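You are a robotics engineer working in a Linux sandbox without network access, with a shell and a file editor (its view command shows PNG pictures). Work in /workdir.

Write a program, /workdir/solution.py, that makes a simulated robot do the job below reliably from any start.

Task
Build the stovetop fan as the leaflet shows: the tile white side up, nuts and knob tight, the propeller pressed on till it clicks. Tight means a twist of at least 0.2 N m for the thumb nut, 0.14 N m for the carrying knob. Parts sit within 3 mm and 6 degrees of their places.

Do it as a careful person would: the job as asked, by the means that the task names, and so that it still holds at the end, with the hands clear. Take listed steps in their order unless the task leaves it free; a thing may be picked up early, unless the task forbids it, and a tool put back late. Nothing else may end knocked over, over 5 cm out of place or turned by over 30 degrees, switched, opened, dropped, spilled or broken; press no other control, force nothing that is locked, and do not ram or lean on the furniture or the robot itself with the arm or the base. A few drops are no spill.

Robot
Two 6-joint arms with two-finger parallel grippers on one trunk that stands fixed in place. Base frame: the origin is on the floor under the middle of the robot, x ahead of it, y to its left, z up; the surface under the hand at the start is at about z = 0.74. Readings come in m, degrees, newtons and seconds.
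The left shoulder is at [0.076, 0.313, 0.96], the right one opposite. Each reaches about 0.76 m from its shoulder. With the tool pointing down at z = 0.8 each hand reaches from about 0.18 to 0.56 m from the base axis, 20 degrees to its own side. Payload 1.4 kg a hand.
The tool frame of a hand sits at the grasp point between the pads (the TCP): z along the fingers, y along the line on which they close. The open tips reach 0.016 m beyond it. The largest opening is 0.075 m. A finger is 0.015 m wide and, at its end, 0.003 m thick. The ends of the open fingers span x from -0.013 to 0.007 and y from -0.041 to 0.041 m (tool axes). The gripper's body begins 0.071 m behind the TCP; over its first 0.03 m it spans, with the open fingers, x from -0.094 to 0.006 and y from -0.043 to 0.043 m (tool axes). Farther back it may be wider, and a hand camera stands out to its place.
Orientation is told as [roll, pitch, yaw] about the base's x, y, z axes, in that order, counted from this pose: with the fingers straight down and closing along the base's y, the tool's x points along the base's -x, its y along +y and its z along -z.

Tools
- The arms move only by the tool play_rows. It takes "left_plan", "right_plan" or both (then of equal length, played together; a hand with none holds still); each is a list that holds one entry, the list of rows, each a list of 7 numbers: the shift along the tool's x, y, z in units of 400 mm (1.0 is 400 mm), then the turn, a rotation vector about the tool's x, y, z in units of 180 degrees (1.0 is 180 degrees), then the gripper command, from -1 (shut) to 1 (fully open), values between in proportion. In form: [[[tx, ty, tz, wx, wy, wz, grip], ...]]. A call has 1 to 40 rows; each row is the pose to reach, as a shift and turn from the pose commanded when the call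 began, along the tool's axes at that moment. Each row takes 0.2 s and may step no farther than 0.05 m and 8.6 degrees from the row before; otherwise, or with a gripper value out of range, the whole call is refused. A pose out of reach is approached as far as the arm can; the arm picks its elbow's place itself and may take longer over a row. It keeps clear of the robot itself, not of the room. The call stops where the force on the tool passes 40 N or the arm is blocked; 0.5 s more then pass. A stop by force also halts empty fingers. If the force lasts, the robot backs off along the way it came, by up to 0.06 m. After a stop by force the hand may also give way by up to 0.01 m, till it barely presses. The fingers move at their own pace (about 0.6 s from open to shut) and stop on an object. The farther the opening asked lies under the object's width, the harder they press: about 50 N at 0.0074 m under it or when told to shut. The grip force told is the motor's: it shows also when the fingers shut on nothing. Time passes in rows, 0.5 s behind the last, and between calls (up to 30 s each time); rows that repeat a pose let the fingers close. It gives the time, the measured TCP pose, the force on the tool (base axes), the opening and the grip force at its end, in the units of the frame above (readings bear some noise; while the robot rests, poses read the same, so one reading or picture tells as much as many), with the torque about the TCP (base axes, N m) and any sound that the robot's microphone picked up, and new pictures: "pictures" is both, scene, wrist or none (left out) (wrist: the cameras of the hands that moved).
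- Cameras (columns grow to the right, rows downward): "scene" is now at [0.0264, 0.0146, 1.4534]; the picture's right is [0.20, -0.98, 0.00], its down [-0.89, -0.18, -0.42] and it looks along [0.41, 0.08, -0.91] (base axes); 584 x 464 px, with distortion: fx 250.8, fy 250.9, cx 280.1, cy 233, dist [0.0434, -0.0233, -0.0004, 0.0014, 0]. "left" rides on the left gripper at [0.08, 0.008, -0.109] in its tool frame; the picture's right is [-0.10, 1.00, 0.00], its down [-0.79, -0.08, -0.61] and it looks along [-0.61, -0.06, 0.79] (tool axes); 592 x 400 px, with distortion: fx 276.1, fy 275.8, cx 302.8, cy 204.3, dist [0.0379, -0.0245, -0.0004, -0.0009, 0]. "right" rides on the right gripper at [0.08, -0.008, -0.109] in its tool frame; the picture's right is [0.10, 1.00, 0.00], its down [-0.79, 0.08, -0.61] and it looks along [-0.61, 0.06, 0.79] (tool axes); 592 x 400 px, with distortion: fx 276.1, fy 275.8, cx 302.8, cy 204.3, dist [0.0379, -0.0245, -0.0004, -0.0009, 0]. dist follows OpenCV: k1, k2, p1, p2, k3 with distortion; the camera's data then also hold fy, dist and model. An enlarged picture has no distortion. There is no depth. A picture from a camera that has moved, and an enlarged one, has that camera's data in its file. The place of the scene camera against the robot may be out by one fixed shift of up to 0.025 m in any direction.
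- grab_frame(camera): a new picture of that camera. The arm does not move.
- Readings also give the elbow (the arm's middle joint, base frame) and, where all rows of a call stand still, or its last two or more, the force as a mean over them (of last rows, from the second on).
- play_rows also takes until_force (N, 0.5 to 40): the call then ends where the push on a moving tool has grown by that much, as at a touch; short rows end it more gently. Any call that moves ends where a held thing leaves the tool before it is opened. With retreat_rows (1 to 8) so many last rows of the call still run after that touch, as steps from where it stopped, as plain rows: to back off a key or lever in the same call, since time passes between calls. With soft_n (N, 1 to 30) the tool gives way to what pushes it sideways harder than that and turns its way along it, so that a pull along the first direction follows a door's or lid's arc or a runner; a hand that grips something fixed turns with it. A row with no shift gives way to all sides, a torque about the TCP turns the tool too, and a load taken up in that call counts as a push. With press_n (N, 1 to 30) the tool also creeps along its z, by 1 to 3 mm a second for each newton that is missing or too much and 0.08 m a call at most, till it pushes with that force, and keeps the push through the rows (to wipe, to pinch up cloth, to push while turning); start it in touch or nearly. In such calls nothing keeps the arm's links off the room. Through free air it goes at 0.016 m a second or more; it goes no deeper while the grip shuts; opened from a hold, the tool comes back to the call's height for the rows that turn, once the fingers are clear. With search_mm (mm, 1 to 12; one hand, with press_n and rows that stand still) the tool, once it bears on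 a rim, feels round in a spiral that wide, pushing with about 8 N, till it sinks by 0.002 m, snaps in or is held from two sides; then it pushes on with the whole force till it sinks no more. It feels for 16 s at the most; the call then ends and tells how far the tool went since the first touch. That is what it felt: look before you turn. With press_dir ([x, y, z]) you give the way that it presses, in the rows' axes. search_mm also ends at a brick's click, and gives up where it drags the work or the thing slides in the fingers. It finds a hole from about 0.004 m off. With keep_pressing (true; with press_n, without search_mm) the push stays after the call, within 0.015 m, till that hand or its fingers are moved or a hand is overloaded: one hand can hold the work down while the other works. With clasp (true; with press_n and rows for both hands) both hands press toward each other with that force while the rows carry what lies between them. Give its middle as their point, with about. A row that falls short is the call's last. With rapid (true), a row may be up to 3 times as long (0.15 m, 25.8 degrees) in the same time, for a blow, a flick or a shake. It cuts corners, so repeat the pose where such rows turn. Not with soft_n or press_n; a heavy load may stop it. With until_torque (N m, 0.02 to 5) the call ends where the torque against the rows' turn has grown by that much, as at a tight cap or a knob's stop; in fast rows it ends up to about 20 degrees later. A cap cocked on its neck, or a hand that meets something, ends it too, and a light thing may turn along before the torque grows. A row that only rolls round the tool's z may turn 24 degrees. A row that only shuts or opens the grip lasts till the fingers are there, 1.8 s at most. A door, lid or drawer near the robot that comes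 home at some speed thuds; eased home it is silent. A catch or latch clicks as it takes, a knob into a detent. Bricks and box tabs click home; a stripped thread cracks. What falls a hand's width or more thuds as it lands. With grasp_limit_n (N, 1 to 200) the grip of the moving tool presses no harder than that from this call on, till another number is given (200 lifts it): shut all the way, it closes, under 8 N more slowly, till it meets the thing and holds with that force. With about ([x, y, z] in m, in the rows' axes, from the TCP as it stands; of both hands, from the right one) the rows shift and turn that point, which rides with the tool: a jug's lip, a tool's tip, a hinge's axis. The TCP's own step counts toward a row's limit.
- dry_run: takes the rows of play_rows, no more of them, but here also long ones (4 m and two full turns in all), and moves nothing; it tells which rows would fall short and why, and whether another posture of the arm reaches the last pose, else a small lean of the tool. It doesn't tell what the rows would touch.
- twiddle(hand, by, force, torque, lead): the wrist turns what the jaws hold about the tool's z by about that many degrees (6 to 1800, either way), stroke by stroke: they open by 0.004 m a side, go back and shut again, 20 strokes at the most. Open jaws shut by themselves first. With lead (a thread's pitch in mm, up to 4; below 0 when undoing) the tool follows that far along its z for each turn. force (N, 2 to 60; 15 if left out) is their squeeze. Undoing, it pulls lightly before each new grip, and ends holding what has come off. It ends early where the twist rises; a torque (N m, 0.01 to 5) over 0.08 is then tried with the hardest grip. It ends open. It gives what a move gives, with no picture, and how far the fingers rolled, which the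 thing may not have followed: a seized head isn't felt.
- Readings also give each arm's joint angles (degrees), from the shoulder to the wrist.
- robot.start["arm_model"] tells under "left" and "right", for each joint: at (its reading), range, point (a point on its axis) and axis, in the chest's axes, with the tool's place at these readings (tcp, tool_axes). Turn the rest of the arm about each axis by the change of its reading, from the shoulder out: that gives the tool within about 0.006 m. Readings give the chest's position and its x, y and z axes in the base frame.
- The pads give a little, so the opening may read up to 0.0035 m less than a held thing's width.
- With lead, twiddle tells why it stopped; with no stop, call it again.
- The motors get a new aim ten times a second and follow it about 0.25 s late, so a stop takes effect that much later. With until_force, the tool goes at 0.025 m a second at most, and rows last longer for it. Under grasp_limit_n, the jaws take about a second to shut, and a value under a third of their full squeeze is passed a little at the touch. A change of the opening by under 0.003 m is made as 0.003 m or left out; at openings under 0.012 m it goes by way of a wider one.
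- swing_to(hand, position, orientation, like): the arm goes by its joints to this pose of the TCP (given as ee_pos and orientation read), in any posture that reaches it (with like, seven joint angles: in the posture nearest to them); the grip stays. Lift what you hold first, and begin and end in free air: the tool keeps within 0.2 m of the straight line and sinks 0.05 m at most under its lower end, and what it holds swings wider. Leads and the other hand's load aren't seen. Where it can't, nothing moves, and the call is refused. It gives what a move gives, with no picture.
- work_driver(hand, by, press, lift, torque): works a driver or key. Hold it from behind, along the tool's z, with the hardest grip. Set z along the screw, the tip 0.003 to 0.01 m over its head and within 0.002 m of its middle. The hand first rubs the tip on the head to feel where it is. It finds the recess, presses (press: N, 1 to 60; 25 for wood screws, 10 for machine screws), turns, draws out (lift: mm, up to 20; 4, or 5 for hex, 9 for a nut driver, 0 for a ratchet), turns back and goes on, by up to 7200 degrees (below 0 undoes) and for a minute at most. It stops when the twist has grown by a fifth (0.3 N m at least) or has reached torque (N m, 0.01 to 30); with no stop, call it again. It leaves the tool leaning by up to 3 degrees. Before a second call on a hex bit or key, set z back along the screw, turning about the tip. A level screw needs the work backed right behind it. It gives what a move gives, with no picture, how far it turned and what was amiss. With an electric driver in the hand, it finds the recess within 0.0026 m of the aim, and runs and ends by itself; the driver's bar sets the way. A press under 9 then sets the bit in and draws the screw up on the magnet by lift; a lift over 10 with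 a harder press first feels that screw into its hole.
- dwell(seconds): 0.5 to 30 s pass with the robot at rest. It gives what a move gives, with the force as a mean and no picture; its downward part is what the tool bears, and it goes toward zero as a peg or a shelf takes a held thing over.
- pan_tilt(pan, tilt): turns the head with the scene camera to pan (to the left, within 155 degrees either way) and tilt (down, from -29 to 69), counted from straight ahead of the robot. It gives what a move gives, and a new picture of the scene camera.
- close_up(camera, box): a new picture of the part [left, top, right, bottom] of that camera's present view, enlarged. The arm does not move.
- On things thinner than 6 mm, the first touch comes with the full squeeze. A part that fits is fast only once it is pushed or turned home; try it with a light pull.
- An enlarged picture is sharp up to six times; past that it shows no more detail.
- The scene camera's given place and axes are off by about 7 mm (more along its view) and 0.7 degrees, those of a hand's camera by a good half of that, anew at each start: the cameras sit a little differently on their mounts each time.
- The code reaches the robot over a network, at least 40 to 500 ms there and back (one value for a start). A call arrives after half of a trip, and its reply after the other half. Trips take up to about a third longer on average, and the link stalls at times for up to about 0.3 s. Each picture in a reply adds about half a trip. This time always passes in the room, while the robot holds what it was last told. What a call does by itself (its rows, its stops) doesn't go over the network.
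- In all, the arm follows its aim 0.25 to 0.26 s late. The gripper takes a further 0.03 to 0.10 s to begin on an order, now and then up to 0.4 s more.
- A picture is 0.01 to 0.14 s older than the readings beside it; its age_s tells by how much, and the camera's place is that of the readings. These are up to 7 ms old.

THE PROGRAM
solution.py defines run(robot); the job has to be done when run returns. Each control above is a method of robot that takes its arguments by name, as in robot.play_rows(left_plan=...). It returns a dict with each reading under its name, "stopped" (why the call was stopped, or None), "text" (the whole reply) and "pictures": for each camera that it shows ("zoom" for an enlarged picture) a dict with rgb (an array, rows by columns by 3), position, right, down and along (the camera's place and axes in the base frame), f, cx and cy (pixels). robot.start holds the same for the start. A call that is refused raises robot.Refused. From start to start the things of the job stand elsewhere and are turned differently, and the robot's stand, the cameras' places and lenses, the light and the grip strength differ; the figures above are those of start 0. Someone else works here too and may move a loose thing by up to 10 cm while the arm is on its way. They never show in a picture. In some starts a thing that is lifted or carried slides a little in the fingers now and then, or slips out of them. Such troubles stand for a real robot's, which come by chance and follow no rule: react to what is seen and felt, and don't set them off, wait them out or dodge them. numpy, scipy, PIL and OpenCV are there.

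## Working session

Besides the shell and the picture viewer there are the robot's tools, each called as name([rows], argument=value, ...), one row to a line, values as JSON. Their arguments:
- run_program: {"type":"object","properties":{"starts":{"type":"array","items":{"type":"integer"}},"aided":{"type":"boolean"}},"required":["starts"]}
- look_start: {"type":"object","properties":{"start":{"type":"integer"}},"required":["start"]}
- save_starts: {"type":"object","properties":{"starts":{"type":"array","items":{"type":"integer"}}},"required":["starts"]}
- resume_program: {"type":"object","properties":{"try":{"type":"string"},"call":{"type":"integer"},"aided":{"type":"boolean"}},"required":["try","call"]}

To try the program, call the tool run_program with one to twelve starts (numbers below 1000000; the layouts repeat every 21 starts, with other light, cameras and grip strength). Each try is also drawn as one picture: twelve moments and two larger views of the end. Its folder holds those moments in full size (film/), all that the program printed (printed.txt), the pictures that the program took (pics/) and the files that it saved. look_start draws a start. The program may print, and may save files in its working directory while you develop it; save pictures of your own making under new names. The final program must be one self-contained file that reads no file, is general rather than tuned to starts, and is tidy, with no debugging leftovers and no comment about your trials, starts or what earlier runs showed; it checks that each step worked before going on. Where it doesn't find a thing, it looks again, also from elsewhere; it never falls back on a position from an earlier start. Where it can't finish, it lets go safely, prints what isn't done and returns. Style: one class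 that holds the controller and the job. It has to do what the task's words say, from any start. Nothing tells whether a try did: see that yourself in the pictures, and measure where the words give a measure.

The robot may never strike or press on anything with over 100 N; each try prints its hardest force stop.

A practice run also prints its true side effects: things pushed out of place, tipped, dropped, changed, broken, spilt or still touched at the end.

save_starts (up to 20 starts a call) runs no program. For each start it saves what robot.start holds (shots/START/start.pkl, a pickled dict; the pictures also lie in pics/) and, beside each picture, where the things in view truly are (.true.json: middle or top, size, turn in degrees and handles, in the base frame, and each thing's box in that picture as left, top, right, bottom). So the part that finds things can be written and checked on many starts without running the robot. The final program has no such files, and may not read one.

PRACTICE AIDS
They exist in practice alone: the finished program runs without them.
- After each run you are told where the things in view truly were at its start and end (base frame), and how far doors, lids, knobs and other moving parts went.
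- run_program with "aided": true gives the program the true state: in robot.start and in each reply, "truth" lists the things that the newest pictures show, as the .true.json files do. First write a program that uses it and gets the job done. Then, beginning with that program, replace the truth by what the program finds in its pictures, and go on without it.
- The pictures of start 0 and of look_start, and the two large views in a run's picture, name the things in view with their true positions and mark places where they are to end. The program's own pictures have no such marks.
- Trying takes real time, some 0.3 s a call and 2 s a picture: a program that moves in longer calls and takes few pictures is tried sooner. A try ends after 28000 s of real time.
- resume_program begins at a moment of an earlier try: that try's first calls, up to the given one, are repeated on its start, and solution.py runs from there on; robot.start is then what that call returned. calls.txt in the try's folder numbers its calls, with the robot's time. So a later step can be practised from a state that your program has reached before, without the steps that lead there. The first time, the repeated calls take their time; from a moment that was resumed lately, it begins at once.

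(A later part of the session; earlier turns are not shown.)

```bash
cd /workdir; cat src/m_handling.py src/n_fitting.py
```

```text
    # ------------------------------------------------------------ picking up and putting down

    def efforts(self, part, pose, ways, spare, opening):
        """For those ways to grip the part that have room at this pose, how awkward they are."""
        on_fan = [self.foot] if pose[2, 3] > TABLE + 4 else []
        obstacles, balls, rated = self.obstacles([part, *on_fan], 7), gripper_balls(opening), {}
        near = pack([planes for shape, place in [(part.shape, pose), *[(fan.shape, fan.pose) for fan in on_fan]]
                     for planes in moved(shape, place)["solids"]])
        for way in ways:
            arm, hold = self.arms[way.side], pose @ grasp(part.kind, way)
            q = self.joints(arm, hold)
            margin = joint_margin(q)
            if margin > spare and joint_margin(self.joints(arm, backed(hold))) > 1:
                placed = arm_balls(arm.side, q + arm.offsets, balls)
                if clearance(placed, obstacles) > 1.5 and clearance(placed, near) > 1.5:
                    rated[way] = abs(way.tilt) + 2 * max(0, 20 - margin) + abs(q[5]) / 8 + abs(q[4] - 90) / 8
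        return rated

    def usable(self, part, pose, ways, spare=4, choice=25, opening=None):
        """Those ways to grip the part that have room at this pose, the easiest first."""
        rated = self.efforts(part, pose, ways, spare, opening or part.kind.opening)
        return [way for way in sorted(rated, key=rated.get) if rated[way] < min(rated.values()) + choice]

    def ways(self, part, tilts=TILTS, sides=SIDES):
        return [Way(side, azimuth, tilt) for side in sides for azimuth in part.kind.azimuths for tilt in tilts]

    def in_site(self, part, pose):
        """Whether the part would be in the way of the fan, or of the hand in front of it."""
        x, y, _ = apply(inv(SITES[self.front.side]) @ pose, part.shape["point"][::8]).T
        return bool(np.any((np.abs(x) < 100) & (y > -230) & (y < 95)))

    def is_vacant(self, part, pose):
        """Whether the part can stand at this pose, clear of the other parts and of the building site."""
        points = apply(pose, part.shape["point"][::8])[:, :2]
        if part is not self.foot and self.in_site(part, pose):
            return False
        others = [apply(other.pose, other.shape["point"][::8])[:, :2] for other in self.parts
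                  if other is not part and other.pose is not None and other.hand is None]
        return all(cdist(points, other).min() > 35 for other in others)

    def plan_hop(self, part, is_goal, ways=None):
        """A way to grip the part and a place to put it, from which it can be gripped as wanted, or at
        least more easily than now."""
        for spare in (4, 0):
            ways = ways or self.usable(part, resting(part.pose), self.ways(part), spare)
        ways = [way for side in SIDES for way in [way for way in ways if way.side == side][:4]]
        spots = sorted(SPOTS, key=lambda spot: np.linalg.norm(spot - part.pose[:2, 3]))
        best = (-np.inf, None, None)
        for spot, way in itertools.product(spots, ways):
            outward = heading(spot - shoulder(way.side)[:2]) - way.azimuth
            for swing in (0, -20, 20, -40, 40, -60, 60, -80, 80):
                pose = standing(*spot, outward + swing)
                if self.is_vacant(part, pose) and self.usable(part, pose, [way], 8):
                    if is_goal(pose):
                        return way, pose
                    score = self.random.random() * 30 - np.linalg.norm(spot - [400, 0]) / 5 + abs(swing) / 4
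                    best = max(best, (score, way, pose), key=lambda choice: choice[0])
        if best[1] is None:
            raise Setback(f"no hand can take the {part.name}")
        return best[1:]

    def fetch(self, part, wanted):
        """Gets the part into a hand in one of the wanted ways, with regrips on the table as needed."""
        if part.pose is None:
            raise Setback(f"the {part.name} is not to be seen")
        if part.name == "block":
            self.find_front(part)
        for _ in range(5):
            ways = self.usable(part, resting(part.pose), wanted, 8)
            if ways:
                self.pick(part, ways[0])
                return ways[0]
            way, pose = self.plan_hop(part, lambda pose: self.usable(part, pose, wanted, 14))
            self.pick(part, way)
            self.put(part, pose)
        raise Setback(f"the {part.name} does not come to lie as needed")

    def pick(self, part, way):
        arm, kind = self.arms[way.side], part.kind
        hold = grasp(kind, way)
        self.park(self.other(arm))
        self.grip(arm, kind.opening)
        self.travel(arm, shift(z=15) @ backed(part.pose @ hold))
        if not self.sight(part, arm.side, 22):
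            raise Setback(f"the {part.name} is not where it was")
        self.slide(arm, backed(upright(part.pose) @ hold))
        if not self.sight(part, arm.side, 6):
            raise Setback(f"the {part.name} has gone")
        self.slide(arm, upright(part.pose) @ hold, free=False)
        for attempt in range(8):
            if not self.sight(part, arm.side, 3):
                raise Setback(f"the {part.name} is not between the fingers")
            goal = upright(part.pose) @ hold
            miss = (apply(goal, kind.pad) - apply(self.tool(arm), kind.pad)) * [1, 1, 2]
            if np.linalg.norm(miss) < 1.8 + attempt / 5 + kind.size / 100:
                break
            self.nudge(arm, goal, kind.pad, np.diag([1, 1, 2, .7, .7, .7]), False)
        self.grip(arm, 0)
        part.in_hand, part.hold = centred(inv(self.tool(arm)) @ upright(part.pose), hold), hold
        part.hand, part.way, part.width, part.clarity, part.fitted, arm.load = arm, way, arm.width, .8, False, part
        self.inspect(arm)
        arm.bare_sag, arm.moves = arm.sag, np.full(6, 0 if kind.size > 50 else 2)
        self.slide(arm, shift(z=40) @ self.tool(arm) @ shift(z=-10))
        self.inspect(arm)

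    def inspect(self, arm, picture=None):
        """Checks that the hand holds its part, and finds how it sits between the fingers."""
        part = arm.load
        if not -5 < arm.width - part.kind.width < 2.5:
            raise Setback(f"the fingers do not hold the {part.name}")
        picture = picture or self.zoom(arm.side, apply(self.tool(arm) @ part.in_hand, part.shape["point"]), 6)
        pad = self.tool(arm) @ shift(*part.kind.pad)
        pose, expected = self.tool(arm) @ part.in_hand, self.tool(arm) @ centred(part.in_hand, part.hold)
        known = ([picture], leeway([4, .4, 4, .7, 4, 1], inv(pose) @ pad), self.blockers([part]))
        found, quality = fit_pose(part.shape, pose, *known, 1, expected)
        if quality < part.clarity - .1:
            guesses = [pad @ turn(Y, angle) @ inv(pad) @ pose for angle in range(-20, 21, 5)]
            other, merit = max(fit_pose(part.shape, pose, *known, 3, expected), search_pose(part.shape, guesses, *known),
                               key=lambda fit: fit[1])
            if merit > quality + .04:
                found, quality = other, merit
        if quality < SEEN:
            raise Setback(f"the {part.name} does not show between the fingers")
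        part.in_hand, part.clarity = inv(self.tool(arm)) @ found, quality

    def put(self, part, pose):
        """Stands the held part on the table."""
        arm = part.hand
        self.travel(arm, shift(z=30) @ pose @ inv(part.in_hand))
        self.inspect(arm)
        self.slide(arm, shift(z=6) @ pose @ inv(part.in_hand))
        self.slide(arm, shift(z=-4) @ pose @ inv(part.in_hand), .1, False)
        self.release(arm, part.kind.opening)
        part.pose, part.fitted = upright(part.pose, TABLE), False
        self.withdraw(arm)
        if not self.sight(part, arm.side, 10):
            raise Setback(f"the {part.name} does not stand where it was put")

    def release(self, arm, opening):
        part = arm.load
        part.pose, part.hand, part.fitted, arm.load = self.tool(arm) @ part.in_hand, None, True, None
        arm.sag = arm.bare_sag
        self.let_go(arm, opening)

    def withdraw(self, arm):
        self.slide(arm, backed(self.tool(arm)))

    def choose_roles(self):
        """The fan will face that arm for which the foot needs no regrip, and which has its parts nearer."""
        def bother(side):
            wanted = self.usable(self.foot, SITES[side], self.ways(self.foot), 8, 100)
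            across = [part.pose[1, 3] * SIDES[side] < 0 for part in self.parts
                      if part.name in ("thermometer", "motor", "propeller") and part.pose is not None]
            return sum(across) + 4 * (not self.usable(self.foot, self.foot.pose, wanted, 8))

        self.front = self.arms[min(SIDES, key=bother)]
        self.rear = self.other(self.front)

    def set_up_foot(self):
        """Clears the building site and stands the foot on it."""
        site = SITES[self.front.side]
        for part in self.parts[1:]:
            if part.pose is not None and self.in_site(part, part.pose):
                way, pose = self.plan_hop(part, lambda pose: True)
                self.pick(part, way)
                self.put(part, pose)
        self.fetch(self.foot, self.usable(self.foot, site, self.ways(self.foot), 8, 100))
        self.put(self.foot, site)
        self.calibrate()
        self.foot.fitted = True
    # ------------------------------------------------------------ fitting parts to the fan

    def look_at_fan(self, arm, point, reach=4, margin=36):
        """Finds the fan with the hand's camera, most exactly round this point of it."""
        fan = self.foot
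        pictures = [self.zoom(arm.side, apply(fan.pose, fan.shape["point"]), reach + 3),
                    self.zoom(arm.side, apply(fan.pose, [point]), margin)]
        stiffness, blockers = leeway([20, 20, 5, 1, 1, 5]), self.blockers([fan])
        pose, quality = fit_pose(fan.shape, fan.pose, pictures, stiffness, blockers, min(reach, 4), upright(fan.pose))
        if quality < SEEN or reach > 4:
            guesses = [upright(fan.pose) @ turn(Z, yaw) for yaw in range(-9, 10, 3)]
            pose, quality = search_pose(fan.shape, guesses, pictures, stiffness, blockers, 20)
        if quality < SEEN:
            raise Setback("the fan does not show")
        fan.pose = pose
        return pictures[1]

    def watch(self, arm, seat, reach=4):
        """Looks at the fan and at the held part. Gives the part's pose as seen from its seat."""
        part = arm.load
        point = apply(inv(self.foot.pose) @ self.tool(arm) @ part.in_hand, part.kind.middle * [1, 1, 0])
        if self.viewers:
            self.inspect(arm)
            self.watch_across(arm, point, reach)
        else:
            self.inspect(arm, self.look_at_fan(arm, point, reach))
        return inv(self.foot.pose @ seat) @ self.tool(arm) @ part.in_hand

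    def post(self, viewer, point, swings):
        """Sets a hand's camera where it sees the fan round this point from the side."""
        for swing, tilt in itertools.product(swings, (30, 20, 10)):
            tool = self.viewpoint(viewer, apply(self.foot.pose, point), swing, tilt, 230)
            if tool is not None:
                self.travel(viewer, tool)
                return self.enlist(viewer, point)
        raise Setback(f"the {viewer.side} camera finds no place to watch from")

    def enlist(self, viewer, point):
        """Has that camera watch from now on; each has a pose of its own for the fan."""
        believed = self.foot.pose
        self.look_at_fan(viewer, point, 15)
        viewer.fan, self.foot.pose = self.foot.pose, believed
        self.viewers.append(viewer)

    def watch_across(self, arm, point, reach):
        """The held part hides the fan from its own hand, so other cameras look at both."""
        fan, part = self.foot, arm.load
        held, believed, pictures = self.tool(arm) @ part.in_hand, fan.pose, []
        for viewer in self.viewers:
            fan.pose = viewer.fan
            picture = self.look_at_fan(viewer, point, 2, 85 if part is self.block else 55)
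            viewer.fan, fan.pose = fan.pose, believed
            pictures.append(dict(picture, pose=believed @ inv(viewer.fan) @ picture["pose"]))
        known = (pictures, leeway([8, 8, 8, 2, 2, 2]), self.blockers([part]))
        pose, quality = fit_pose(part.shape, held, *known)
        if quality < SEEN + .1 or reach > 4:
            pose, quality = search_pose(part.shape, [held], *known, 15)
        if quality < SEEN:
            raise Setback(f"the {part.name} does not show at the fan")
        fan.pose = held @ inv(pose) @ believed

    def hand_for(self, arm, seat):
        """The tool's pose that has the held part at this place on the fan; a round part keeps its turn."""
        part, goal = arm.load, self.foot.pose @ seat
        yaw = heading((inv(goal) @ self.tool(arm) @ part.in_hand)[:3, 0])
        return goal @ turn(Z, yaw - wrap(yaw, part.kind.period or 1e-3)) @ inv(part.in_hand)

    def stroke(self, arm):
        """How the held part's underside moves for a degree of the shoulder, which alone lowers it most surely."""
        point = arm.load.in_hand[:3, 3]
        return self.tool(arm)[:3, :3] @ jacobian(arm.side, arm.q + arm.offsets, point)[:3, 1]

    def line_up(self, arm, entry, exact):
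        """Brings the held part just over the entry, so that a stroke of the shoulder takes it in."""
        for attempt in range(16):
            self.watch(arm, entry)
            slope = self.stroke(arm) / self.stroke(arm)[2]
            goal, point = shift(*slope * 4) @ self.hand_for(arm, entry), arm.load.in_hand[:3, 3]
            weights = np.diag([1, 1, .2, .5, .5, arm.load.kind.size / 100 if arm.load.kind.period else .05])
            weights[:2, 2] = -slope[:2]
            now = self.tool(arm) @ shift(*point)
            error = weights @ np.kron(np.eye(2), now[:3, :3]) @ to_twist(inv(now) @ goal @ shift(*point))
            if np.hypot(*error[:2]) < exact * (1 + attempt / 10) and np.abs(error[2:]).max() < .55 + attempt / 30:
                return
            self.nudge(arm, goal, point, weights)
        raise Setback(f"the {arm.load.name} does not come to rest over its place")

    def sink(self, arm, entry, depth):
        """Lowers the held part by the shoulder, aiming a little beyond that depth. Gives how deep it got."""
        height = (inv(self.foot.pose @ entry) @ self.tool(arm) @ arm.load.in_hand)[2, 3]
        self.follow(arm, [arm.q + np.eye(6)[1] * (height + depth + 4) / -self.stroke(arm)[2]], .1, False)
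        return -self.watch(arm, entry)[2, 3]

    def descend(self, arm, entry, depth, exact):
        """Lines the held part up over the entry and lowers it. Gives how deep it got."""
        self.slide(arm, shift(z=8) @ self.hand_for(arm, entry))
        self.line_up(arm, entry, exact)
        return self.sink(arm, entry, depth)

    def enter(self, arm, seat, rise, depth, exact):
        """Lowers the held part till it is that deep in what guides it to its seat."""
        entry = seat @ shift(z=rise)
        for aside in (0, 0, 1, -1, 0, 2, -2, 0):
            sight = inv(self.foot.pose)[:3, :3] @ self.camera(arm.side)["pose"][:3, 2]
            if self.descend(arm, shift(*unit(sight * [1, 1, 0]) * aside * 2 * exact) @ entry, depth, exact) > .6 * depth:
                return
        raise Setback(f"the {arm.load.name} does not go in")

    def lean_in(self, part, seat, rise, tilts, nook=None):
        """For a seat that fits too closely for a straight drop: the part goes in with its near edge or
        corner first, is drawn into the nook there, and is then laid flat."""
        arm, half = self.bring(part, seat, rise, tilts), part.kind.width / 2
        nook = np.sign(apply(inv(self.foot.pose), shoulder(arm.side))) * [1, 1, 0] if nook is None else nook

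        def cocked(off, up, angle=4.5):
            return seat @ shift(*nook * (half - off) + Z * up) @ turn(unit(np.cross(Z, nook)), angle) @ shift(*-nook * half)

        self.descend(arm, cocked(2.5, rise), rise, .9)
        for pull in range(4, 9):
            before = self.watch(arm, seat)[:3, 3] * nook
            self.slide(arm, self.hand_for(arm, cocked(-pull, -1)), .15, False)
            after = self.watch(arm, seat)[:3, 3] * nook
            if after[:2].min() > -.5 and np.max(after - before) < .5:
                break
        self.slide(arm, self.hand_for(arm, cocked(-2, -1, 0)), .2, False)
        self.release(arm, part.kind.width + 10)
        self.withdraw(arm)
        return arm

    def slot_in(self, part, seat, rise, tilts):
        """For a pocket on a wall: the part slides down that wall under a light push, lower edge first."""
        arm, entry = self.bring(part, seat, rise, tilts), seat @ shift(z=rise) @ turn(X, 4)
        back = unit(apply(inv(self.foot.pose @ seat), shoulder(arm.side)) * [1, 1, 0])
        for _ in range(8):
            self.slide(arm, self.hand_for(arm, shift(*2.5 * back + 9 * Z) @ entry))
            self.line_up(arm, shift(*1.5 * back + 3 * Z) @ entry, 1.2)
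            goal, point = self.tool(arm), part.in_hand[:3, 3]
            self.bear(arm, 2.3 * self.foot.pose[:3, 1], point)
            for _ in range(6):
                self.nudge(arm, goal, point, np.diag([1, 1, .3, 1, 1, 1]), False)
                aside = self.watch(arm, entry)[0, 3]
                goal = shift(*-aside * self.foot.pose[:3, 0]) @ self.tool(arm)
                if abs(aside) < .3:
                    break
            depth = self.sink(arm, entry, 6)
            self.ease(arm)
            if depth > 4:
                return self.settle(arm, seat, 2)
        raise Setback(f"the {part.name} does not go in")

    def settle(self, arm, seat, slack):
        """Lowers the held part in its guide till it is within the slack of its seat, and lets it go."""
        for _ in range(4):
            if self.watch(arm, seat)[2, 3] < slack:
                break
            self.slide(arm, shift(z=-2) @ self.hand_for(arm, seat), .15, False)
        self.release(arm, arm.load.kind.width + 10)
        self.withdraw(arm)
        return arm

    def is_in_view(self, part, seat, eye):
        """Whether the fan leaves most of a part at this place in sight."""
        points = apply(seat, part.shape["point"][::4])
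        return hidden(points, apply(inv(self.foot.pose), eye), self.foot.shape["solids"], -.5).mean() < .3

    def bring(self, part, seat, rise, tilts, sides=SIDES):
        """Fetches the part and holds it over its seat, in a way that has room there and lets the camera see it."""
        entry = seat @ shift(z=rise + 4)
        ways = [way for way in self.ways(part, tilts, sides) if self.is_in_view(
            part, entry, (self.foot.pose @ entry @ grasp(part.kind, way) @ self.arms[way.side].mount)[:3, 3])]
        wanted = {way._replace(azimuth=(way.azimuth - yaw) % 360): yaw
                  for way in self.usable(part, self.foot.pose @ seat, ways, 6, opening=part.kind.width + 8)[::-1]
                  for yaw in range(0, 360, part.kind.period or part.kind.azimuths.step)}
        way = self.fetch(part, list(wanted))
        arm = part.hand
        self.travel(arm, self.foot.pose @ seat @ shift(z=rise + 25) @ turn(Z, wanted[way]) @ inv(part.in_hand))
        if part is self.block:
            self.post(self.other(arm), apply(entry, [0, 0, 10]), (0, -20, 20))
        if part.name == "propeller":
            self.post(self.other(arm), entry[:3, 3], np.array([55, 45, 35]) * -SIDES[arm.side])
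            self.enlist(self.head, entry[:3, 3])
        self.watch(arm, seat, 15)
        return arm

    def insert(self, part, seat, rise, tilts, sides=SIDES, slack=1):
        arm = self.bring(part, seat, rise, tilts, sides)
        self.enter(arm, seat, rise, min(rise, 5), .35)
        self.settle(arm, seat, slack)
        if self.viewers:
            self.park(arm)
            arm = self.viewers.pop()
            self.foot.pose = arm.fan
        return arm

    def measure(self, arm, part, seat):
        """The pose of a part on the fan as seen from its seat, from two sides; an arm, if given, looks at it already."""
        fan, point, views = self.foot, apply(seat, part.kind.middle), []
        stands = itertools.product((arm or self.front, self.other(arm or self.front)), (0, -50, 50), (30, 10))
        for viewer, swing, tilt in [(arm, None, None)] * (arm is not None) + list(stands):
            tool = self.tool(arm) if swing is None else self.viewpoint(viewer, apply(fan.pose, point), swing, tilt, 170)
            if tool is None or not self.is_in_view(part, seat, (tool @ viewer.mount)[:3, 3]):
                continue
            eye = apply(inv(fan.pose) @ tool, viewer.mount[:3, 3])
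            if any(angle_between(eye - point, view["pose"][:3, 3] - point) < 35 for view in views):
                continue
            if swing is not None:
                if viewer is not arm:
                    self.park(self.other(viewer))
                self.travel(viewer, tool)
            picture = self.look_at_fan(viewer, point, 4 if swing is None else 15, part.kind.size / 2 + 16)
            views.append(dict(picture, pose=inv(fan.pose) @ picture["pose"]))
            if len(views) == 2:
                break
        known = (views, leeway([3, 3, 3, 3, 3, 3]), fan.shape["solids"])
        pose, quality = fit_pose(part.shape, seat, *known)
        if views and quality < SEEN + .15:
            guesses = [seat @ turn(Z, yaw) for yaw in range(0, part.kind.period % 360 or 1, 6)]
            pose, quality = max((pose, quality), search_pose(part.shape, guesses, *known, 8), key=lambda fit: fit[1])
        if quality < SEEN:
            raise Setback(f"the {part.name} does not show in its place")
        return inv(seat) @ pose

    def confirm(self, arm, part, seat):
        """Checks that the part sits in its place, and counts it to the fan from now on."""
        fan = self.foot
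        yaw = heading((inv(fan.pose @ seat) @ part.pose)[:3, 0])
        seat = seat @ turn(Z, yaw - wrap(yaw, 1e-3 if part.name == "propeller" else part.kind.period or 1e-3))
        error = self.measure(arm, part, seat)
        part.pose = fan.pose @ seat @ error
        if not is_seated(error):
            raise Setback(f"the {part.name} does not sit in its place")
        self.seats[part.name] = seat @ standing(*to_twist(error)[[0, 1, 5]] / 2, 0)
        fan.shape = union(fan.shape, moved(part.shape, self.seats[part.name]))
        self.parts = [other for other in self.parts if other is not part]
```

```bash
cd /workdir; cat src/o_a_screwing.py src/o_z_pressing.py src/p_job.py; cat devlib.py dev_a.py mk.sh ed.py lg off.py
```

```text
    # ------------------------------------------------------------ nuts and knob

    def sweep(self, arm, part, seat):
        """The tool's poses on the fan along the longest stroke in which it has room to turn the part on."""
        best = []
        for tilt in (0, 10):
            ways = [Way(arm.side, azimuth % 360, tilt) for azimuth in range(720, 0, -SWEEP_STEP)]
            efforts = self.efforts(part, self.foot.pose @ seat, set(ways), 3, part.kind.width + 8)
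            for easy, run in itertools.groupby(ways, lambda way: efforts.get(way, 99) - tilt < 30):
                run = list(run)
                if easy:
                    best = max(best, run[max(0, len(run) // 2 - 12):][:25], key=len)
        return [seat @ grasp(part.kind, way) for way in best]

    def twist(self, arm):
        """The torque with which the tool turns something on, the wrist's own friction included."""
        return -arm.torque @ self.tool(arm)[:3, 2]

    def gauge(self, arm, part, seat, height):
        """How far over its seat the part is on its stud, where it is expected at that height."""
        picture = self.look_at_fan(arm, apply(seat, part.kind.middle))
        known = ([picture], leeway([.3, .3, 3, .3, .3, .1]), self.blockers([part]))
        pose, quality = max((fit_pose(part.shape, self.foot.pose @ seat @ shift(z=height + more), *known, 2)
                             for more in (0, 1.5, -1.5)), key=lambda fit: fit[1])
        if quality < SEEN:
            raise Setback(f"the {part.name} does not show on its stud")
        part.pose = pose
        return (inv(self.foot.pose @ seat) @ pose)[2, 3]

    def straddle(self, arm, part, tool):
        """Centres the open fingers on a part of the fan; the tool's pose is given on the fan."""
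        for _ in range(4):
            self.look_at_fan(arm, apply(tool, part.kind.pad))
            goal = self.foot.pose @ tool
            if np.linalg.norm(apply(goal, part.kind.pad) - apply(self.tool(arm), part.kind.pad)) < 1.8:
                break
            self.nudge(arm, goal, part.kind.pad, np.diag([1, 1, 1, .5, .5, .2]), False)

    def run_down(self, arm, part, sweep, strokes):
        """Turns the part with so many strokes of a light grip, or till it begins to resist."""
        wide, light = part.kind.width + 8, part.width - 2
        path = [self.joints(arm, self.foot.pose @ tool) for tool in sweep]
        for _ in range(strokes):
            back = self.lead(arm, path[::-1], 1)
            forth = self.lead(arm, path[1:], 1, path[0], back[-1])
            self.insist(arm, [arm.aim, *back, back[-1], back[-1], *forth],
                        [wide] * (len(back) + 2) + [light] * (len(forth) + 1))
            if self.twist(arm) > RESISTING:
                break
        self.let_go(arm, wide)

    def tighten(self, arm, part, sweep, torque):
        """One stroke in small steps, with a hard grip that also presses the fan to the table. Gives
        the greatest twist; it ends at the torque, or where the fingers or the fan slip."""
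        self.follow(arm, [self.joints(arm, self.foot.pose @ tool) for tool in sweep[::-1]], 1, False)
        self.straddle(arm, part, sweep[0])
        self.grip(arm, 0)
        if abs(arm.width - part.kind.width) > 4:
            raise Setback(f"the fingers do not hold the {part.name}")
        tool, last, twists, turned, strained = self.tool(arm), arm.q, [0, 0], 0, 0
        axis = shift(*apply(tool, part.kind.pad))
        self.bear(arm, -PRESS * Z, part.kind.pad)
        self.insist(arm, self.lead(arm, [last] * 3, 1))
        while turned < SWEEP_STEP * (len(sweep) - 1) and strained < 22:
            if np.mean(twists[-2:]) > torque or twists[-1] > torque + .06:
                break
            step = np.clip(25 * (torque - twists[-1]), 1.5, 9)
            turned, strained = turned + step, (strained + step) * (max(twists[-2:]) > RESISTING)
            q = self.joints(arm, axis @ turn(Z, -turned) @ inv(axis) @ tool)
            self.bear(arm, -PRESS * Z, part.kind.pad)
            self.insist(arm, self.lead(arm, [q], 1, last, arm.aim))
            last = q
            twists.append(self.twist(arm))
        self.let_go(arm, part.kind.width + 8)
        return max(np.convolve(twists, [.5, .5]).max(), max(twists) - .06)

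    def screw_down(self, part, seat, torque):
        """Runs a part that sits on its stud down the thread, and tightens it."""
        fan, height = self.foot, THREAD
        sweeps = {side: self.sweep(arm, part, seat @ shift(z=2.5)) for side, arm in self.arms.items()}
        arm = self.arms[max(sweeps, key=lambda side: len(sweeps[side]))]
        sweep = sweeps[arm.side]
        if len(sweep) < 5:
            raise Setback(f"there is no room to turn the {part.name}")
        descent = SWEEP_STEP * (len(sweep) - 1) / 360 * PITCH
        self.park(self.other(arm))
        self.grip(arm, part.kind.width + 8)
        self.travel(arm, fan.pose @ shift(z=22) @ sweep[-1])
        self.look_at_fan(arm, seat[:3, 3], 15)
        for _ in range(10):
            height = self.gauge(arm, part, seat, height)
            self.slide(arm, fan.pose @ sweep[-1], free=False)
            strokes = int(min(height - 1, 2) / descent)
            if strokes < 1:
                break
            self.look_at_fan(arm, seat[:3, 3])
            self.run_down(arm, part, sweep, strokes)
            height -= strokes * descent
            self.slide(arm, fan.pose @ shift(z=22) @ sweep[-1])
        else:
            raise Setback(f"the {part.name} does not go down its stud")
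        for _ in range(int(2 / descent)):
            if self.tighten(arm, part, sweep, torque) > torque - .05:
                break
            self.look_at_fan(arm, seat[:3, 3])
        else:
            raise Setback(f"the {part.name} does not get tight")
        self.slide(arm, shift(z=22) @ self.tool(arm))
        return arm
    # ------------------------------------------------------------ the propeller

    def swivel(self, yaw):
        """Turns the fan on the spot by its fins."""
        fan, block, seat = self.foot, self.block, self.seats["block"]
        ways = [way for way in self.ways(block, [0]) if way.azimuth % 180]
        angle = wrap(yaw - heading(fan.pose[:3, 0]))
        ways = self.usable(block, fan.pose @ seat, ways, 6, 100)
        way = max(ways, key=lambda way: joint_margin(self.joints(
            self.arms[way.side], fan.pose @ turn(Z, angle) @ seat @ grasp(block.kind, way))))
        arm, tool = self.arms[way.side], seat @ grasp(block.kind, way)
        self.park(self.other(arm))
        self.grip(arm, OPEN)
        self.travel(arm, fan.pose @ shift(z=50) @ tool)
        self.look_at_fan(arm, seat[:3, 3], 15)
        self.slide(arm, fan.pose @ tool, free=False)
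        self.straddle(arm, block, tool)
        self.grip(arm, 0)
        self.slide(arm, fan.pose @ turn(Z, angle) @ inv(fan.pose) @ self.tool(arm), .3, False)
        fan.pose = upright(self.tool(arm) @ inv(tool), fan.pose[2, 3])
        self.let_go(arm, OPEN)
        self.slide(arm, shift(z=50) @ self.tool(arm))
        self.look_at_fan(arm, seat[:3, 3], 15)

    def brace(self, arm, seat):
        """Grips the fins from behind, in line with this seat."""
        fan, block = self.foot, self.block
        tools = [shift(0, 18, seat[2, 3]) @ pointing(-90, tilt) @ shift(*-block.kind.pad) for tilt in (80, 70, 60)]
        tool = max(tools, key=lambda tool: min(10, joint_margin(self.joints(arm, fan.pose @ tool))))
        self.grip(arm, OPEN)
        self.travel(arm, fan.pose @ shift(y=40) @ tool)
        self.look_at_fan(arm, tool[:3, 3], 15)
        self.slide(arm, fan.pose @ tool, free=False)
        self.straddle(arm, block, tool)
        self.grip(arm, 0)
        if abs(arm.width - block.kind.width) > 5:
            raise Setback("the fingers do not hold the fins")

    def thread_on(self, arm, seat, rise):
        """Steers the held part onto its shaft, as far as it slides freely. The joints that bear no
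        weight advance it most surely."""
        point, pushes = arm.load.in_hand[:3, 3], 0
        self.slide(arm, self.hand_for(arm, seat @ shift(z=rise + 7)))
        for _ in range(50):
            x, y, z = self.watch(arm, seat)[:3, 3]
            pushes += z < rise - 1.5
            if z < 3.5 or pushes > 5:
                return z
            axes = (self.foot.pose @ seat)[:3, :3]
            weights = np.diag([1, 1, .5, .4, .4, .2]) @ np.kron(np.eye(2), axes.T)
            if np.hypot(x, y) < .9 + max(0, z - rise - 3) / 2 or pushes:
                goal = shift(*-axes @ [x, y + .5 * bool(pushes), 4]) @ self.tool(arm)
                self.nudge(arm, goal, point, weights, z > rise + 4, [1, 0, 0, bool(pushes), 1, 1])
            else:
                self.nudge(arm, self.hand_for(arm, seat @ shift(z=max(z, rise + 2.5))), point, weights)
        raise Setback(f"the {arm.load.name} does not go on its shaft")

    def squeeze(self, stances, force):
        """Both hands push toward each other along the fan's axis, from these joint angles."""
        plans = {}
        for arm, sign in ((self.front, 1), (self.rear, -1)):
            self.bear(arm, sign * force * self.foot.pose[:3, 1] - 2 * Z, [0, 0, 10])
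            aim = within_limits(stances[arm.side] - arm.sag + arm.strain)
            plans[arm.side + "_plan"] = [self.rows(arm, [*np.linspace(arm.aim, aim, 9)[1:], aim, aim], [0] * 10)]
            arm.aim = aim
        reply = self.call("play_rows", **plans)
        if reply["stopped"]:
            for arm in self.arms.values():
                arm.aim = arm.q
        return reply

    def press_on(self, part, seat):
        """One hand holds the fins, and the other presses the part on its shaft, harder and harder till it clicks."""
        fan, front, rear = self.foot, self.front, self.rear
        if abs(wrap(ABEAM[front.side] - heading(fan.pose[:3, 0]))) > 8:
            self.swivel(ABEAM[front.side])
        self.bring(part, seat, 12, (-10, -20), [front.side])
        self.thread_on(front, seat, 11.8)
        fan.pose, self.viewers = rear.fan, []
        self.brace(rear, seat)
        stances = {side: arm.q for side, arm in self.arms.items()}
        for force in range(4, 57, 4):
            reply = self.squeeze(stances, force)
            if reply.get("heard") or reply["stopped"]:
                break
        for share in (.5, 0):
            self.squeeze(stances, force * share)
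        if not reply.get("heard"):
            raise Setback(f"the {part.name} does not click")
        self.release(front, part.kind.opening)
        self.let_go(rear, OPEN)
        for arm in (front, rear):
            self.slide(arm, self.tool(arm) @ shift(z=-40))
        self.park(rear)
        return front
    # ------------------------------------------------------------ the job

    def get_ready(self):
        """Finds out where the cameras and the tools truly are, and where the parts lie."""
        for arm in self.arms.values():
            self.find_mount(arm)
        self.cameras["scene"] = make_picture(self.call("pan_tilt", pan=0, tilt=55)["pictures"]["scene"])
        self.survey()
        if self.foot.pose is None:
            raise Setback("the foot is not to be seen")
        self.calibrate()
        self.survey()
        self.choose_roles()

    def choose(self, name):
        """The loose part of that name that lies on the fan already, or else nearest to it."""
        return min((part for part in self.parts if part.name == name),
                   key=lambda part: np.inf if part.pose is None else np.linalg.norm((part.pose - self.foot.pose)[:2, 3]))

    def review(self, part, seat, travel):
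        """After a setback: looks whether a part that was let go on the fan may stay or must be taken up again."""
        part.fitted = False
        seat = seat @ shift(z=travel / 2)
        pose = self.measure(None, part, seat)
        part.pose = self.foot.pose @ seat @ pose
        part.fitted = is_seated(pose, travel / 2)

    def fit(self, name, seat, place, *details, torque=0):
        """Places a part of that name by the given means, tightens it if it has a thread, and checks it."""
        part, arm, travel = self.choose(name), None, THREAD if torque else 0
        if part.fitted:
            self.review(part, seat, travel)
        if not part.fitted:
            arm = place(part, seat @ shift(z=travel), *details)
        if torque:
            arm = self.screw_down(part, seat, torque)
        self.confirm(arm, part, seat)

    def steps(self):
        """The leaflet's steps, by name."""
        def spacer(x):
            self.fit("spacer", shift(x * SIDES[self.front.side], 0, 74), self.insert, 29, (0, 10, 20))

        def nut(x):
            self.fit("nut", shift(x * SIDES[self.front.side], 0, 90.6), self.insert, 6.4, (0, 10), SIDES, 2.5, torque=.43)

        return {
            "finding the parts": self.get_ready,
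            "the foot": self.set_up_foot,
            "the thermometer": lambda: self.fit("thermometer", shift(0, -58, 8), self.lean_in, 5, (35, 40), -Y),
            "the tile": lambda: self.fit("tile", shift(0, 0, 74), self.lean_in, 2.3, (0, 10, 20)),
            "the first spacer": lambda: spacer(-60),
            "the second spacer": lambda: spacer(60),
            "the finned block": lambda: self.fit("block", shift(0, 0, 84), self.insert, 19, (0, 10), [self.rear.side]),
            "the first thumb nut": lambda: nut(60),
            "the second thumb nut": lambda: nut(-60),
            "the knob": lambda: self.fit("knob", self.seats["block"] @ shift(z=91.5), self.insert, 3.2, (0, 10),
                                         SIDES, 2.5, torque=.34),
            "the motor": lambda: self.fit("motor", self.seats["block"] @ shift(0, -26.4, 39.6), self.slot_in, 28.2, (40, 45)),
            "the propeller": lambda: self.fit("propeller", self.seats["motor"] @ shift(0, -31.5, 15) @ turn(X, 90),
                                              self.press_on),
        }

    def free_hands(self):
        """Puts down what the hands hold, and draws them back."""
        self.viewers = []
        for arm in self.arms.values():
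            part = arm.load
            self.ease(arm)
            if part is not None and arm.width < part.kind.width - 5:
                part.pose, part.hand, arm.load, arm.sag = None, None, None, arm.bare_sag
        for arm in sorted(self.arms.values(), key=lambda arm: arm.load is None):
            if arm.load is None:
                self.grip(arm, min(OPEN, arm.width + 12))
                self.withdraw(arm)
            else:
                self.slide(arm, shift(*35 * (self.tool(arm) @ arm.load.in_hand)[:3, 2]) @ self.tool(arm), free=False)
        for arm in self.arms.values():
            if arm.load is not None:
                self.park(self.other(arm))
                self.put(arm.load, self.plan_hop(arm.load, lambda pose: True, [arm.load.way])[1])

    def attempt(self, task):
        """Does a task; after a setback, frees the hands, looks round and tries again. Tells whether it worked."""
        for attempt in range(6):
            try:
                if attempt:
                    self.free_hands()
                    self.survey()
                task()
                return True
            except (Setback, self.robot.Refused) as setback:
                print(f"setback: {setback}")
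        return False

    def clear_away(self):
        self.free_hands()
        for arm in self.arms.values():
            self.park(arm)

    def build(self):
        left = self.steps()
        for name, step in list(left.items()):
            if not self.attempt(step):
                break
            del left[name]
        self.attempt(self.clear_away)
        print("not done: " + ", ".join(left) if left else "the fan is built")


def run(robot):
    FanBuilder(robot).build()
import pickle,os
np.set_printoptions(precision=2,suppress=True,linewidth=200)
def truth_pose(t):
    n=t['name'].split()[-1]; c=np.array(t['centre'])*1000
    return standing(c[0],c[1],t['yaw'])@shift(*{'foot':(0,18.5,0),'block':(0,3.5,0),'motor':(0,21.5,0)}.get(n,(0,0,0)))
def small(p): return {k:(np.clip(np.rint(v),0,255).astype(np.uint8) if k=='image' else v) for k,v in p.items() if isinstance(k,str)}
def draw(pic,shape,pose,blockers=(),g=.7,a=None):
    if a is None: a=cv2.LUT(cv2.cvtColor(cv2.convertScaleAbs(pic['image']),cv2.COLOR_RGB2BGR),(255*(np.arange(256)/255.)**g).astype(np.uint8))
    e=visible_edges(shape,pose,pic,blockers)
    if len(e['index']):
      e['spread']=np.hypot(.6,.15*e['scale']);e['offset'],e['merit']=edge_candidates(pic,e,4);gap,tr=match_edges(e,e['pixel'],e['spread'])
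      for u,t in zip(e['pixel'],tr): cv2.circle(a,tuple(np.rint(u*16).astype(int)),12,(0,255,0) if t>.4 else (0,0,255),-1,cv2.LINE_AA,4)
    return a
class Spy:
    """wraps the robot: counts calls, logs"""
    def __init__(s,robot,n=0): s._r=robot;s.n=n;s.start=robot.start;s.Refused=robot.Refused;s.t=0;s.truth=None;s.log=open('log.txt','w',buffering=1)
    def __getattr__(s,name):
        f=getattr(s._r,name)
        def g(**k):
            s.n+=1;r=f(**k);s.t=r.get('time',s.t);s.last=r
            if r.get('truth'): s.truth=r['truth']
            odd=[x for x in r if not x.startswith(('taken','left_','right_','chest','head','time','stopped','text','pictures','truth')) and 'times; it has' not in x and 'joints allow' not in x]
            if odd: L('ODD',name,{x:r[x] for x in odd})
            if r.get('stopped') or name in('twiddle',) or 'press_n' in k: L(name,{a:b for a,b in k.items() if 'plan' not in a},'->',' | '.join(l for l in r['text'].split('\n') if not l.startswith(('left_','right_','chest','head','time','left joints','right joints')))[:600])
            return r
        return g
SPY=None
def L(*a):
    print(f'[{SPY.n} {SPY.t:.0f}s]',*a,file=SPY.log)
_search,_fit=search_pose,fit_pose
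def named(shape): return next((n for n,k in KINDS.items() if len(k.shape['point'])==len(shape['point']) and len(k.shape['solids'])==len(shape['solids'])),'fan' if len(shape['point'])>300 else 'fing')
DEPTH=[0];FITS=[]
def record(shape,pictures,blockers,pose,q,guess):
    d=to_twist(inv(guess)@pose);L(f'  fit {named(shape)} q={q:.2f} at',pose[:3,3],f'yaw {heading(pose[:3,0]):.1f} tilt {angle_between(pose[:3,2],Z):.1f} d',d)
    os.makedirs('fits',exist_ok=True)
    for i,p in enumerate(pictures): cv2.imwrite(f'fits/{SPY.n:04d}_{named(shape)}{i}.jpg',draw(p,shape,pose,blockers),[1,88])
    if q<.5 and len(FITS)<150: FITS.append(dict(n=SPY.n,name=named(shape),shape=shape,pose=pose,q=q,blockers=blockers,guess=guess,pics=[dict(small(p),image=cv2.imencode('.jpg',small(p)['image'],[1,97])[1]) for p in pictures]))
def search_pose(shape,guesses,pictures,stiffness,blockers=(),*a,**k):
    DEPTH[0]+=1;pose,q=_search(shape,guesses,pictures,stiffness,blockers,*a,**k);DEPTH[0]-=1
    record(shape,pictures,blockers,pose,q,guesses[len(guesses)//2]);return pose,q
def fit_pose(shape,pose0,pictures,stiffness,blockers=(),*a,**k):
    pose,q=_fit(shape,pose0,pictures,stiffness,blockers,*a,**k)
    if not DEPTH[0]: record(shape,pictures,blockers,pose,q,pose0)
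    return pose,q
_follow=FanBuilder.follow;MV=[]
def follow(s,arm,path,*a,**k):
    q0=arm.q;s0=arm.sag;r=_follow(s,arm,path,*a,**k);e=arm.q-path[-1];MV.append((SPY.n,arm.side,q0,[q0,*path][-2],path[-1],arm.q,s0,arm.strain,arm.load.name if arm.load else '',a,k))
    L(f'    mv {arm.side[0]} {arm.load.name if arm.load else ""} d',np.round(path[-1]-q0,1),'err',e,'mm',np.round((forward(arm.side,arm.q)-forward(arm.side,path[-1]))[:3,3],1),'F',arm.force,'sag',np.round(arm.sag,1));return r
FanBuilder.follow=follow
_watch=FanBuilder.watch
def watch(s,arm,seat,*a,**k):
    r=_watch(s,arm,seat,*a,**k);L('WATCH',arm.load.name,r[:3,3],'tilt',np.round(np.degrees(r[:2,2]),1),f'yaw {heading(r[:3,0]):.1f} q {arm.load.clarity:.2f} fan',np.round(s.foot.pose[:3,3],1),np.round(np.degrees(s.foot.pose[2,:2]),1));return r
FanBuilder.watch=watch
def part(b,name): return next(p for p in b.parts if p.name==name)
def begin(robot,ck=None):
    global SPY
    SPY=Spy(robot)
    if ck is None: return FanBuilder(SPY)
    b=FanBuilder.__new__(FanBuilder);d=pickle.load(open('/workdir/runs/'+ck,'rb'));SPY.n=d.pop('_n');b.__dict__.update(d);b.robot=SPY
    for p in b.parts:
        p.kind=KINDS[p.name]
        if hasattr(p,'way'): p.way=Way(*p.way)
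        if p is not b.foot or len(b.parts)==11: p.shape=p.kind.shape
    if not hasattr(b,'seats'): b.seats={'block':shift(-.8,0,84),'motor':shift(-.4,-25.5,123.6)}
    if not hasattr(b,'block'): b.block=SimpleNamespace(name='block',kind=KINDS['block'],shape=KINDS['block'].shape,pose=None,hand=None,fitted=True)
    if not hasattr(b,'viewers'): b.viewers=[];b.head=SimpleNamespace(side='scene')
    b.block.kind=KINDS['block']
    if hasattr(b.block,'way'): b.block.way=Way(*b.block.way)
    for a in b.arms.values():
        if not hasattr(a,'looks'): a.looks=1
        if not hasattr(a,'strain'): a.strain=np.zeros(6)
    return b
def save(b,name):
    d={k:v for k,v in b.__dict__.items() if k!='robot'};d['_n']=SPY.n;d['cameras']={n:{k:v for k,v in c.items() if k in('pose','f','centre','size')} for n,c in b.cameras.items()}
    W=[(p,p.way) for p in b.parts+[b.block] if hasattr(p,'way')]
    for p,w in W: p.way=tuple(w)
    pickle.dump(d,open(f'{name}.pkl','wb'))
    for p,w in W: p.way=w
    L('checkpoint',name)
def guarded(f):
    def run(robot):
        import traceback
        try: f(robot)
        except Exception as e: L(traceback.format_exc());print('EXC',repr(e)[:200])
        pickle.dump(FITS,open('fits.pkl','wb'));pickle.dump(KD,open('kd.pkl','wb'));pickle.dump(MV,open('mv.pkl','wb'))
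    return run
def stereo(b,arms,t,guess,tag=''):
    pics=[];keep=b.foot.pose
    for a in arms:
        b.foot.pose=keep
        p=b.look_at_fan(a,guess[:3,3],15 if not hasattr(a,'seen') else 4);a.seen=1
        pics.append(dict(p,pose=keep@inv(b.foot.pose)@p['pose']))
    b.foot.pose=keep
    P,q=fit_pose(t.shape,keep@guess,pics,leeway([5,5,5,5,5,5]),b.blockers([t]),3)
    R=inv(keep)@P;L('STEREO',tag,R[:3,3],'tilt',np.round(np.degrees(R[:2,2]),1),f'yaw {heading(R[:3,0]):.1f} q {q:.2f}');return R
def snap(b,o,pt,r=22):
    pic=b.zoom(o.side,apply(b.foot.pose,[pt]),r);cv2.imwrite(f'side{SPY.n:04d}.png',(255*(pic['image'][::-1,::-1,::-1].clip(0,255)/255)**.7).astype(np.uint8))
_send=FanBuilder.send;KD=[]
def send(s,arm,aims,*a,**k):
    r=_send(s,arm,aims,*a,**k);KD.append((SPY.n,arm.side,arm.aim,arm.q,arm.force,arm.torque,arm.load.name if arm.load else '',SPY.last.get(arm.side+'_grasp_force'),arm.width));return r
FanBuilder.send=send
_measure=FanBuilder.measure
def measure(s,arm,p,seat):
    r=_measure(s,arm,p,seat);L('MEASURE',p.name,to_twist(r));return r
FanBuilder.measure=measure
_pick=FanBuilder.pick
def pick(s,p,way):
    L('PICK',p.name,tuple(way),p.pose[:2,3]);return _pick(s,p,way)
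FanBuilder.pick=pick
def print(*a,**k):
    import builtins
    if SPY and str(a[0]).startswith('setback'): L(*a)
    builtins.print(*a,**k)

_gauge=FanBuilder.gauge
def gauge(s,arm,p,seat,h):
    r=_gauge(s,arm,p,seat,h);L(f'GAUGE {p.name} {r:.2f} expected {h:.2f} fan',s.foot.pose[:2,3],f'{heading(s.foot.pose[:3,0]):.1f}');return r
FanBuilder.gauge=gauge
_twist=FanBuilder.twist;TW=[]
def twist(s,arm):
    r=_twist(s,arm);TW.append(r);return r
FanBuilder.twist=twist
def logged(name):
    f=getattr(FanBuilder,name)
    def g(s,arm,p,sw,*a):
        TW.clear();r=f(s,arm,p,sw,*a);L(name.upper(),arm.side,len(sw),a,r,'T',np.array(TW),'fan',s.foot.pose[:2,3],f'{heading(s.foot.pose[:3,0]):.1f} hand',to_twist(inv(s.foot.pose@sw[-1])@s.tool(arm))[[0,1,2,5]]);return r
    setattr(FanBuilder,name,g)
logged('run_down');logged('tighten')

def tru(b,tag=''):
    if not b.robot.start.get('truth'): return
    b.call('grab_frame',camera='scene')
    foot=next((t for t in SPY.truth if t['name'].endswith('foot')),None)
    if foot is None: return
    F=truth_pose(foot);o=[]
    for t in SPY.truth:
        c=apply(inv(F),np.array(t['centre'])*1000)
        if np.linalg.norm(c[:2])<100 and t is not foot: o.append(f"{t['name'].split()[-1][:5]} {c[0]:.0f},{c[1]:.0f},{c[2]:.0f} y{wrap(t['yaw']-foot['yaw']):.0f} t{t['tilt']}")
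    L('TRUE',tag,foot['centre'],foot['yaw'],' | '.join(o))
def whole(b,first=0,last=99):
    import time
    steps=list(b.steps().items())
    for k,(name,step) in enumerate(steps):
        if not first<=k<=last: continue
        L('STEP',k,name,f'cpu {time.process_time():.0f}')
        ok=b.attempt(step)
        tru(b,name)
        if k==0 and ok: L('front',b.front.side,[a.offsets for a in b.arms.values()],[p.name for p in b.parts if p.pose is None])
        if not ok: print('FAILED',name);L('FAILED',name);break
        save(b,f's{k}')
    else: print('DONE');L('DONE',f'cpu {time.process_time():.0f}')
    if last==99: b.attempt(b.clear_away);tru(b,'end')
@guarded
def run(robot):
    whole(begin(robot))
#!/bin/bash
cd /workdir; python3 - "$@" <<'P'
import sys,glob
parts=[open(f).read().rstrip('\n') for f in sorted(glob.glob('src/*.py'))]
out=''
for p in parts: out+=('' if not out else '\n\n' if p.startswith('    ') else '\n\n\n')+p
open('built.py','w').write(out+'\n')
for f in sys.argv[1:]: out+='\n\n\n'+open(f).read()
open('solution.py','w').write(out.rstrip('\n')+'\n')
P
def sub(f,a,b,c=1):
    f=f if '.' in f else next(__import__('glob').iglob(f'src/{f}_*.py'))
    s=open(f).read(); assert a in s,(f,a); open(f,'w').write(s.replace(a,b) if c==0 else s.replace(a,b,c))
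def setfn(f,name,new):
    """replace the def called name (method or function) by new text"""
    import re
    f=f if '.' in f else next(__import__('glob').iglob(f'src/{f}_*.py'))
    s=open(f).read();m=re.search(r'^( *)def '+name+r'\(',s,re.M);assert m,(f,name);ind=m.group(1)
    e=re.search(r'\n+(?= {0,%d}\S)'%len(ind),s[m.end():]);end=m.end()+e.start() if e else len(s.rstrip('\n'))
    new=new.strip('\n')
    open(f,'w').write(s[:m.start()]+new+s[end:] if new else s[:m.start()].rstrip('\n')+s[end:])
#!/bin/bash
# lg RUN : log without fits and moves
grep -v "  fit\|  mv\|^    \|^  File" /workdir/runs/$1*/log.txt | cut -c1-${2:-170}
import pickle
exec(open('built.py').read())
np.set_printoptions(precision=1,suppress=True,linewidth=200)
def state(ck):
    b=FanBuilder.__new__(FanBuilder);d=pickle.load(open('/workdir/runs/'+ck,'rb'));d.pop('_n');b.__dict__.update(d)
    for p in b.parts:
        p.kind=KINDS[p.name]
        if p is not b.foot: p.shape=p.kind.shape
    return b
_state=state
def state(ck):
    b=_state(ck)
    if not hasattr(b,'seats'): b.seats={'block':shift(-.8,0,84),'motor':shift(-.4,-25.5,123.6)}
    for a in b.arms.values():
        if not hasattr(a,'strain'): a.strain=np.zeros(6)
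    return b
```

```bash
cd /workdir; ls runs | tail -12; for s in 1 8 12; do echo == $s; grep -E "STEP|setback|PICK|FAILED|front" runs/067_start$s/log.txt | cut -c1-170; done
```

```text
059_start1
060_start1
061_start1
062_start1
063_start1
064_start1
065_start1
066_start1
067_start1
067_start12
067_start8
067_start9
== 1
[0 0s] STEP 0 finding the parts cpu 0
[69 111s] front right [array([ 0.04,  0.34,  0.18,  1.84, -1.46,  2.39]), array([-1.23,  0.11,  0.85,  2.55, -0.67, -7.38])] []
[69 111s] STEP 1 the foot cpu 31
[69 111s] PICK foot ('left', 0, 0) [318.3  -23.44]
[100 199s] STEP 2 the thermometer cpu 39
[100 199s] PICK thermometer ('right', 30, 35) [ 554.98 -143.81]
[155 266s] STEP 3 the tile cpu 44
[155 266s] PICK tile ('left', 270, 0) [467.89  84.03]
[211 341s] STEP 4 the first spacer cpu 50
[211 341s] PICK spacer ('left', 345, 0) [467.39 147.5 ]
[268 412s] STEP 5 the second spacer cpu 55
[268 412s] PICK spacer ('left', 330, 20) [533.88  19.78]
[315 476s] STEP 6 the finned block cpu 60
[317 483s] PICK block ('left', 90, 20) [580.76 209.06]
[327 500s] setback: the left arm was stopped: stopped in row 7 (left hand): the held thing left the tool; the commanded pose is now the measured one
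[352 535s] PICK block ('left', 90, 10) [566.71 212.06]
[357 547s] setback: the block has gone
[363 557s] setback: the left arm finds no free way
[369 566s] setback: the left arm finds no free way
[394 602s] PICK block ('left', 90, 10) [566.3  211.99]
[474 703s] setback: the left arm finds no free way
[480 714s] setback: the left arm finds no free way
[481 714s] FAILED the finned block
[487 724s] setback: the left arm finds no free way
[493 736s] setback: the left arm finds no free way
[499 746s] setback: the left arm finds no free way
[505 756s] setback: the left arm finds no free way
== 8
[0 0s] STEP 0 finding the parts cpu 1
[75 85s] front right [array([-1.19, -0.45,  1.06, -1.57, -1.61, -1.12]), array([-0.09, -0.59,  0.53, -2.7 , -2.35, -3.53])] []
[75 85s] STEP 1 the foot cpu 26
[75 85s] PICK nut ('right', 90, 0) [328.33 -42.93]
[94 124s] PICK foot ('right', 180, 20) [471.42  20.42]
[128 199s] STEP 2 the thermometer cpu 35
[128 199s] PICK thermometer ('left', 0, 0) [456.21 304.25]
[149 227s] PICK thermometer ('right', 60, 40) [422.22 239.47]
[154 242s] setback: the thermometer is not where it was
[182 261s] PICK thermometer ('left', 345, 0) [509.83 271.64]
[207 302s] PICK thermometer ('right', 45, 40) [421.38 239.62]
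[271 375s] STEP 3 the tile cpu 57
[271 375s] PICK tile ('left', 270, 50) [625.21 -51.97]
[291 416s] PICK tile ('right', 90, 10) [503.59 -40.2 ]
[364 488s] STEP 4 the first spacer cpu 65
[364 488s] PICK spacer ('left', 0, 0) [480.1  210.14]
[405 542s] STEP 5 the second spacer cpu 69
[405 542s] PICK spacer ('left', 0, 20) [601.21 295.11]
[451 592s] STEP 6 the finned block cpu 75
[457 609s] PICK block ('left', 0, 55) [744.39 385.34]
[478 641s] PICK block ('left', 0, 20) [545.1  483.44]
[497 665s] PICK block ('left', 0, 20) [545.47 480.27]
[516 686s] PICK block ('left', 0, 10) [541.04 481.07]
[527 700s] setback: the left arm finds no free way
[533 710s] setback: the left arm finds no free way
[567 750s] PICK block ('left', 0, 10) [536.58 479.96]
[638 819s] STEP 7 the first thumb nut cpu 98
[638 819s] PICK nut ('right', 10, 0) [ 380.66 -119.61]
[789 1201s] STEP 8 the second thumb nut cpu 111
[789 1201s] PICK nut ('right', 120, 0) [ 553.87 -116.69]
[816 1239s] setback: the right arm finds no free way
[844 1278s] PICK nut ('right', 290, 0) [ 538.33 -123.67]
[1117 1729s] STEP 9 the knob cpu 134
[1117 1729s] PICK knob ('left', 0, 10) [552.28 394.81]
[1300 2099s] setback: the knob does not sit in its place
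[1356 2176s] setback: the knob does not sit in its place
[1405 2250s] setback: the knob does not sit in its place
[1457 2325s] setback: the knob does not sit in its place
[1506 2399s] setback: the knob does not sit in its place
[1555 2472s] setback: the knob does not sit in its place
[1556 2472s] FAILED the knob
== 12
[0 0s] STEP 0 finding the parts cpu 1
[73 94s] front right [array([ 0.09, -0.05, -0.17, -0.69,  0.52,  0.38]), array([-0.39,  0.11,  0.11, -0.87, -0.67, -0.79])] []
[73 94s] STEP 1 the foot cpu 36
[73 94s] PICK spacer ('left', 300, 0) [419.78  47.19]
[96 141s] PICK foot ('left', 0, 0) [547.33 119.1 ]
[130 217s] STEP 2 the thermometer cpu 46
[130 217s] PICK thermometer ('right', 15, 35) [570.04 -68.17]
[175 266s] STEP 3 the tile cpu 50
[175 266s] PICK tile ('left', 90, 0) [446.11 334.14]
[224 323s] STEP 4 the first spacer cpu 54
[224 323s] PICK spacer ('left', 345, 0) [421.77 120.62]
[285 386s] STEP 5 the second spacer cpu 60
[285 386s] PICK spacer ('left', 15, 30) [645.66 438.13]
[319 430s] PICK spacer ('left', 15, 10) [543.02 479.29]
[375 489s] STEP 6 the finned block cpu 68
[377 496s] PICK block ('left', 90, 10) [541.17 304.13]
[446 564s] setback: the left arm finds no free way
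[452 573s] setback: the left arm finds no free way
[458 583s] setback: the left arm finds no free way
[464 593s] setback: the left arm finds no free way
[470 602s] setback: the left arm finds no free way
[476 611s] setback: the left arm finds no free way
[477 611s] FAILED the finned block
```

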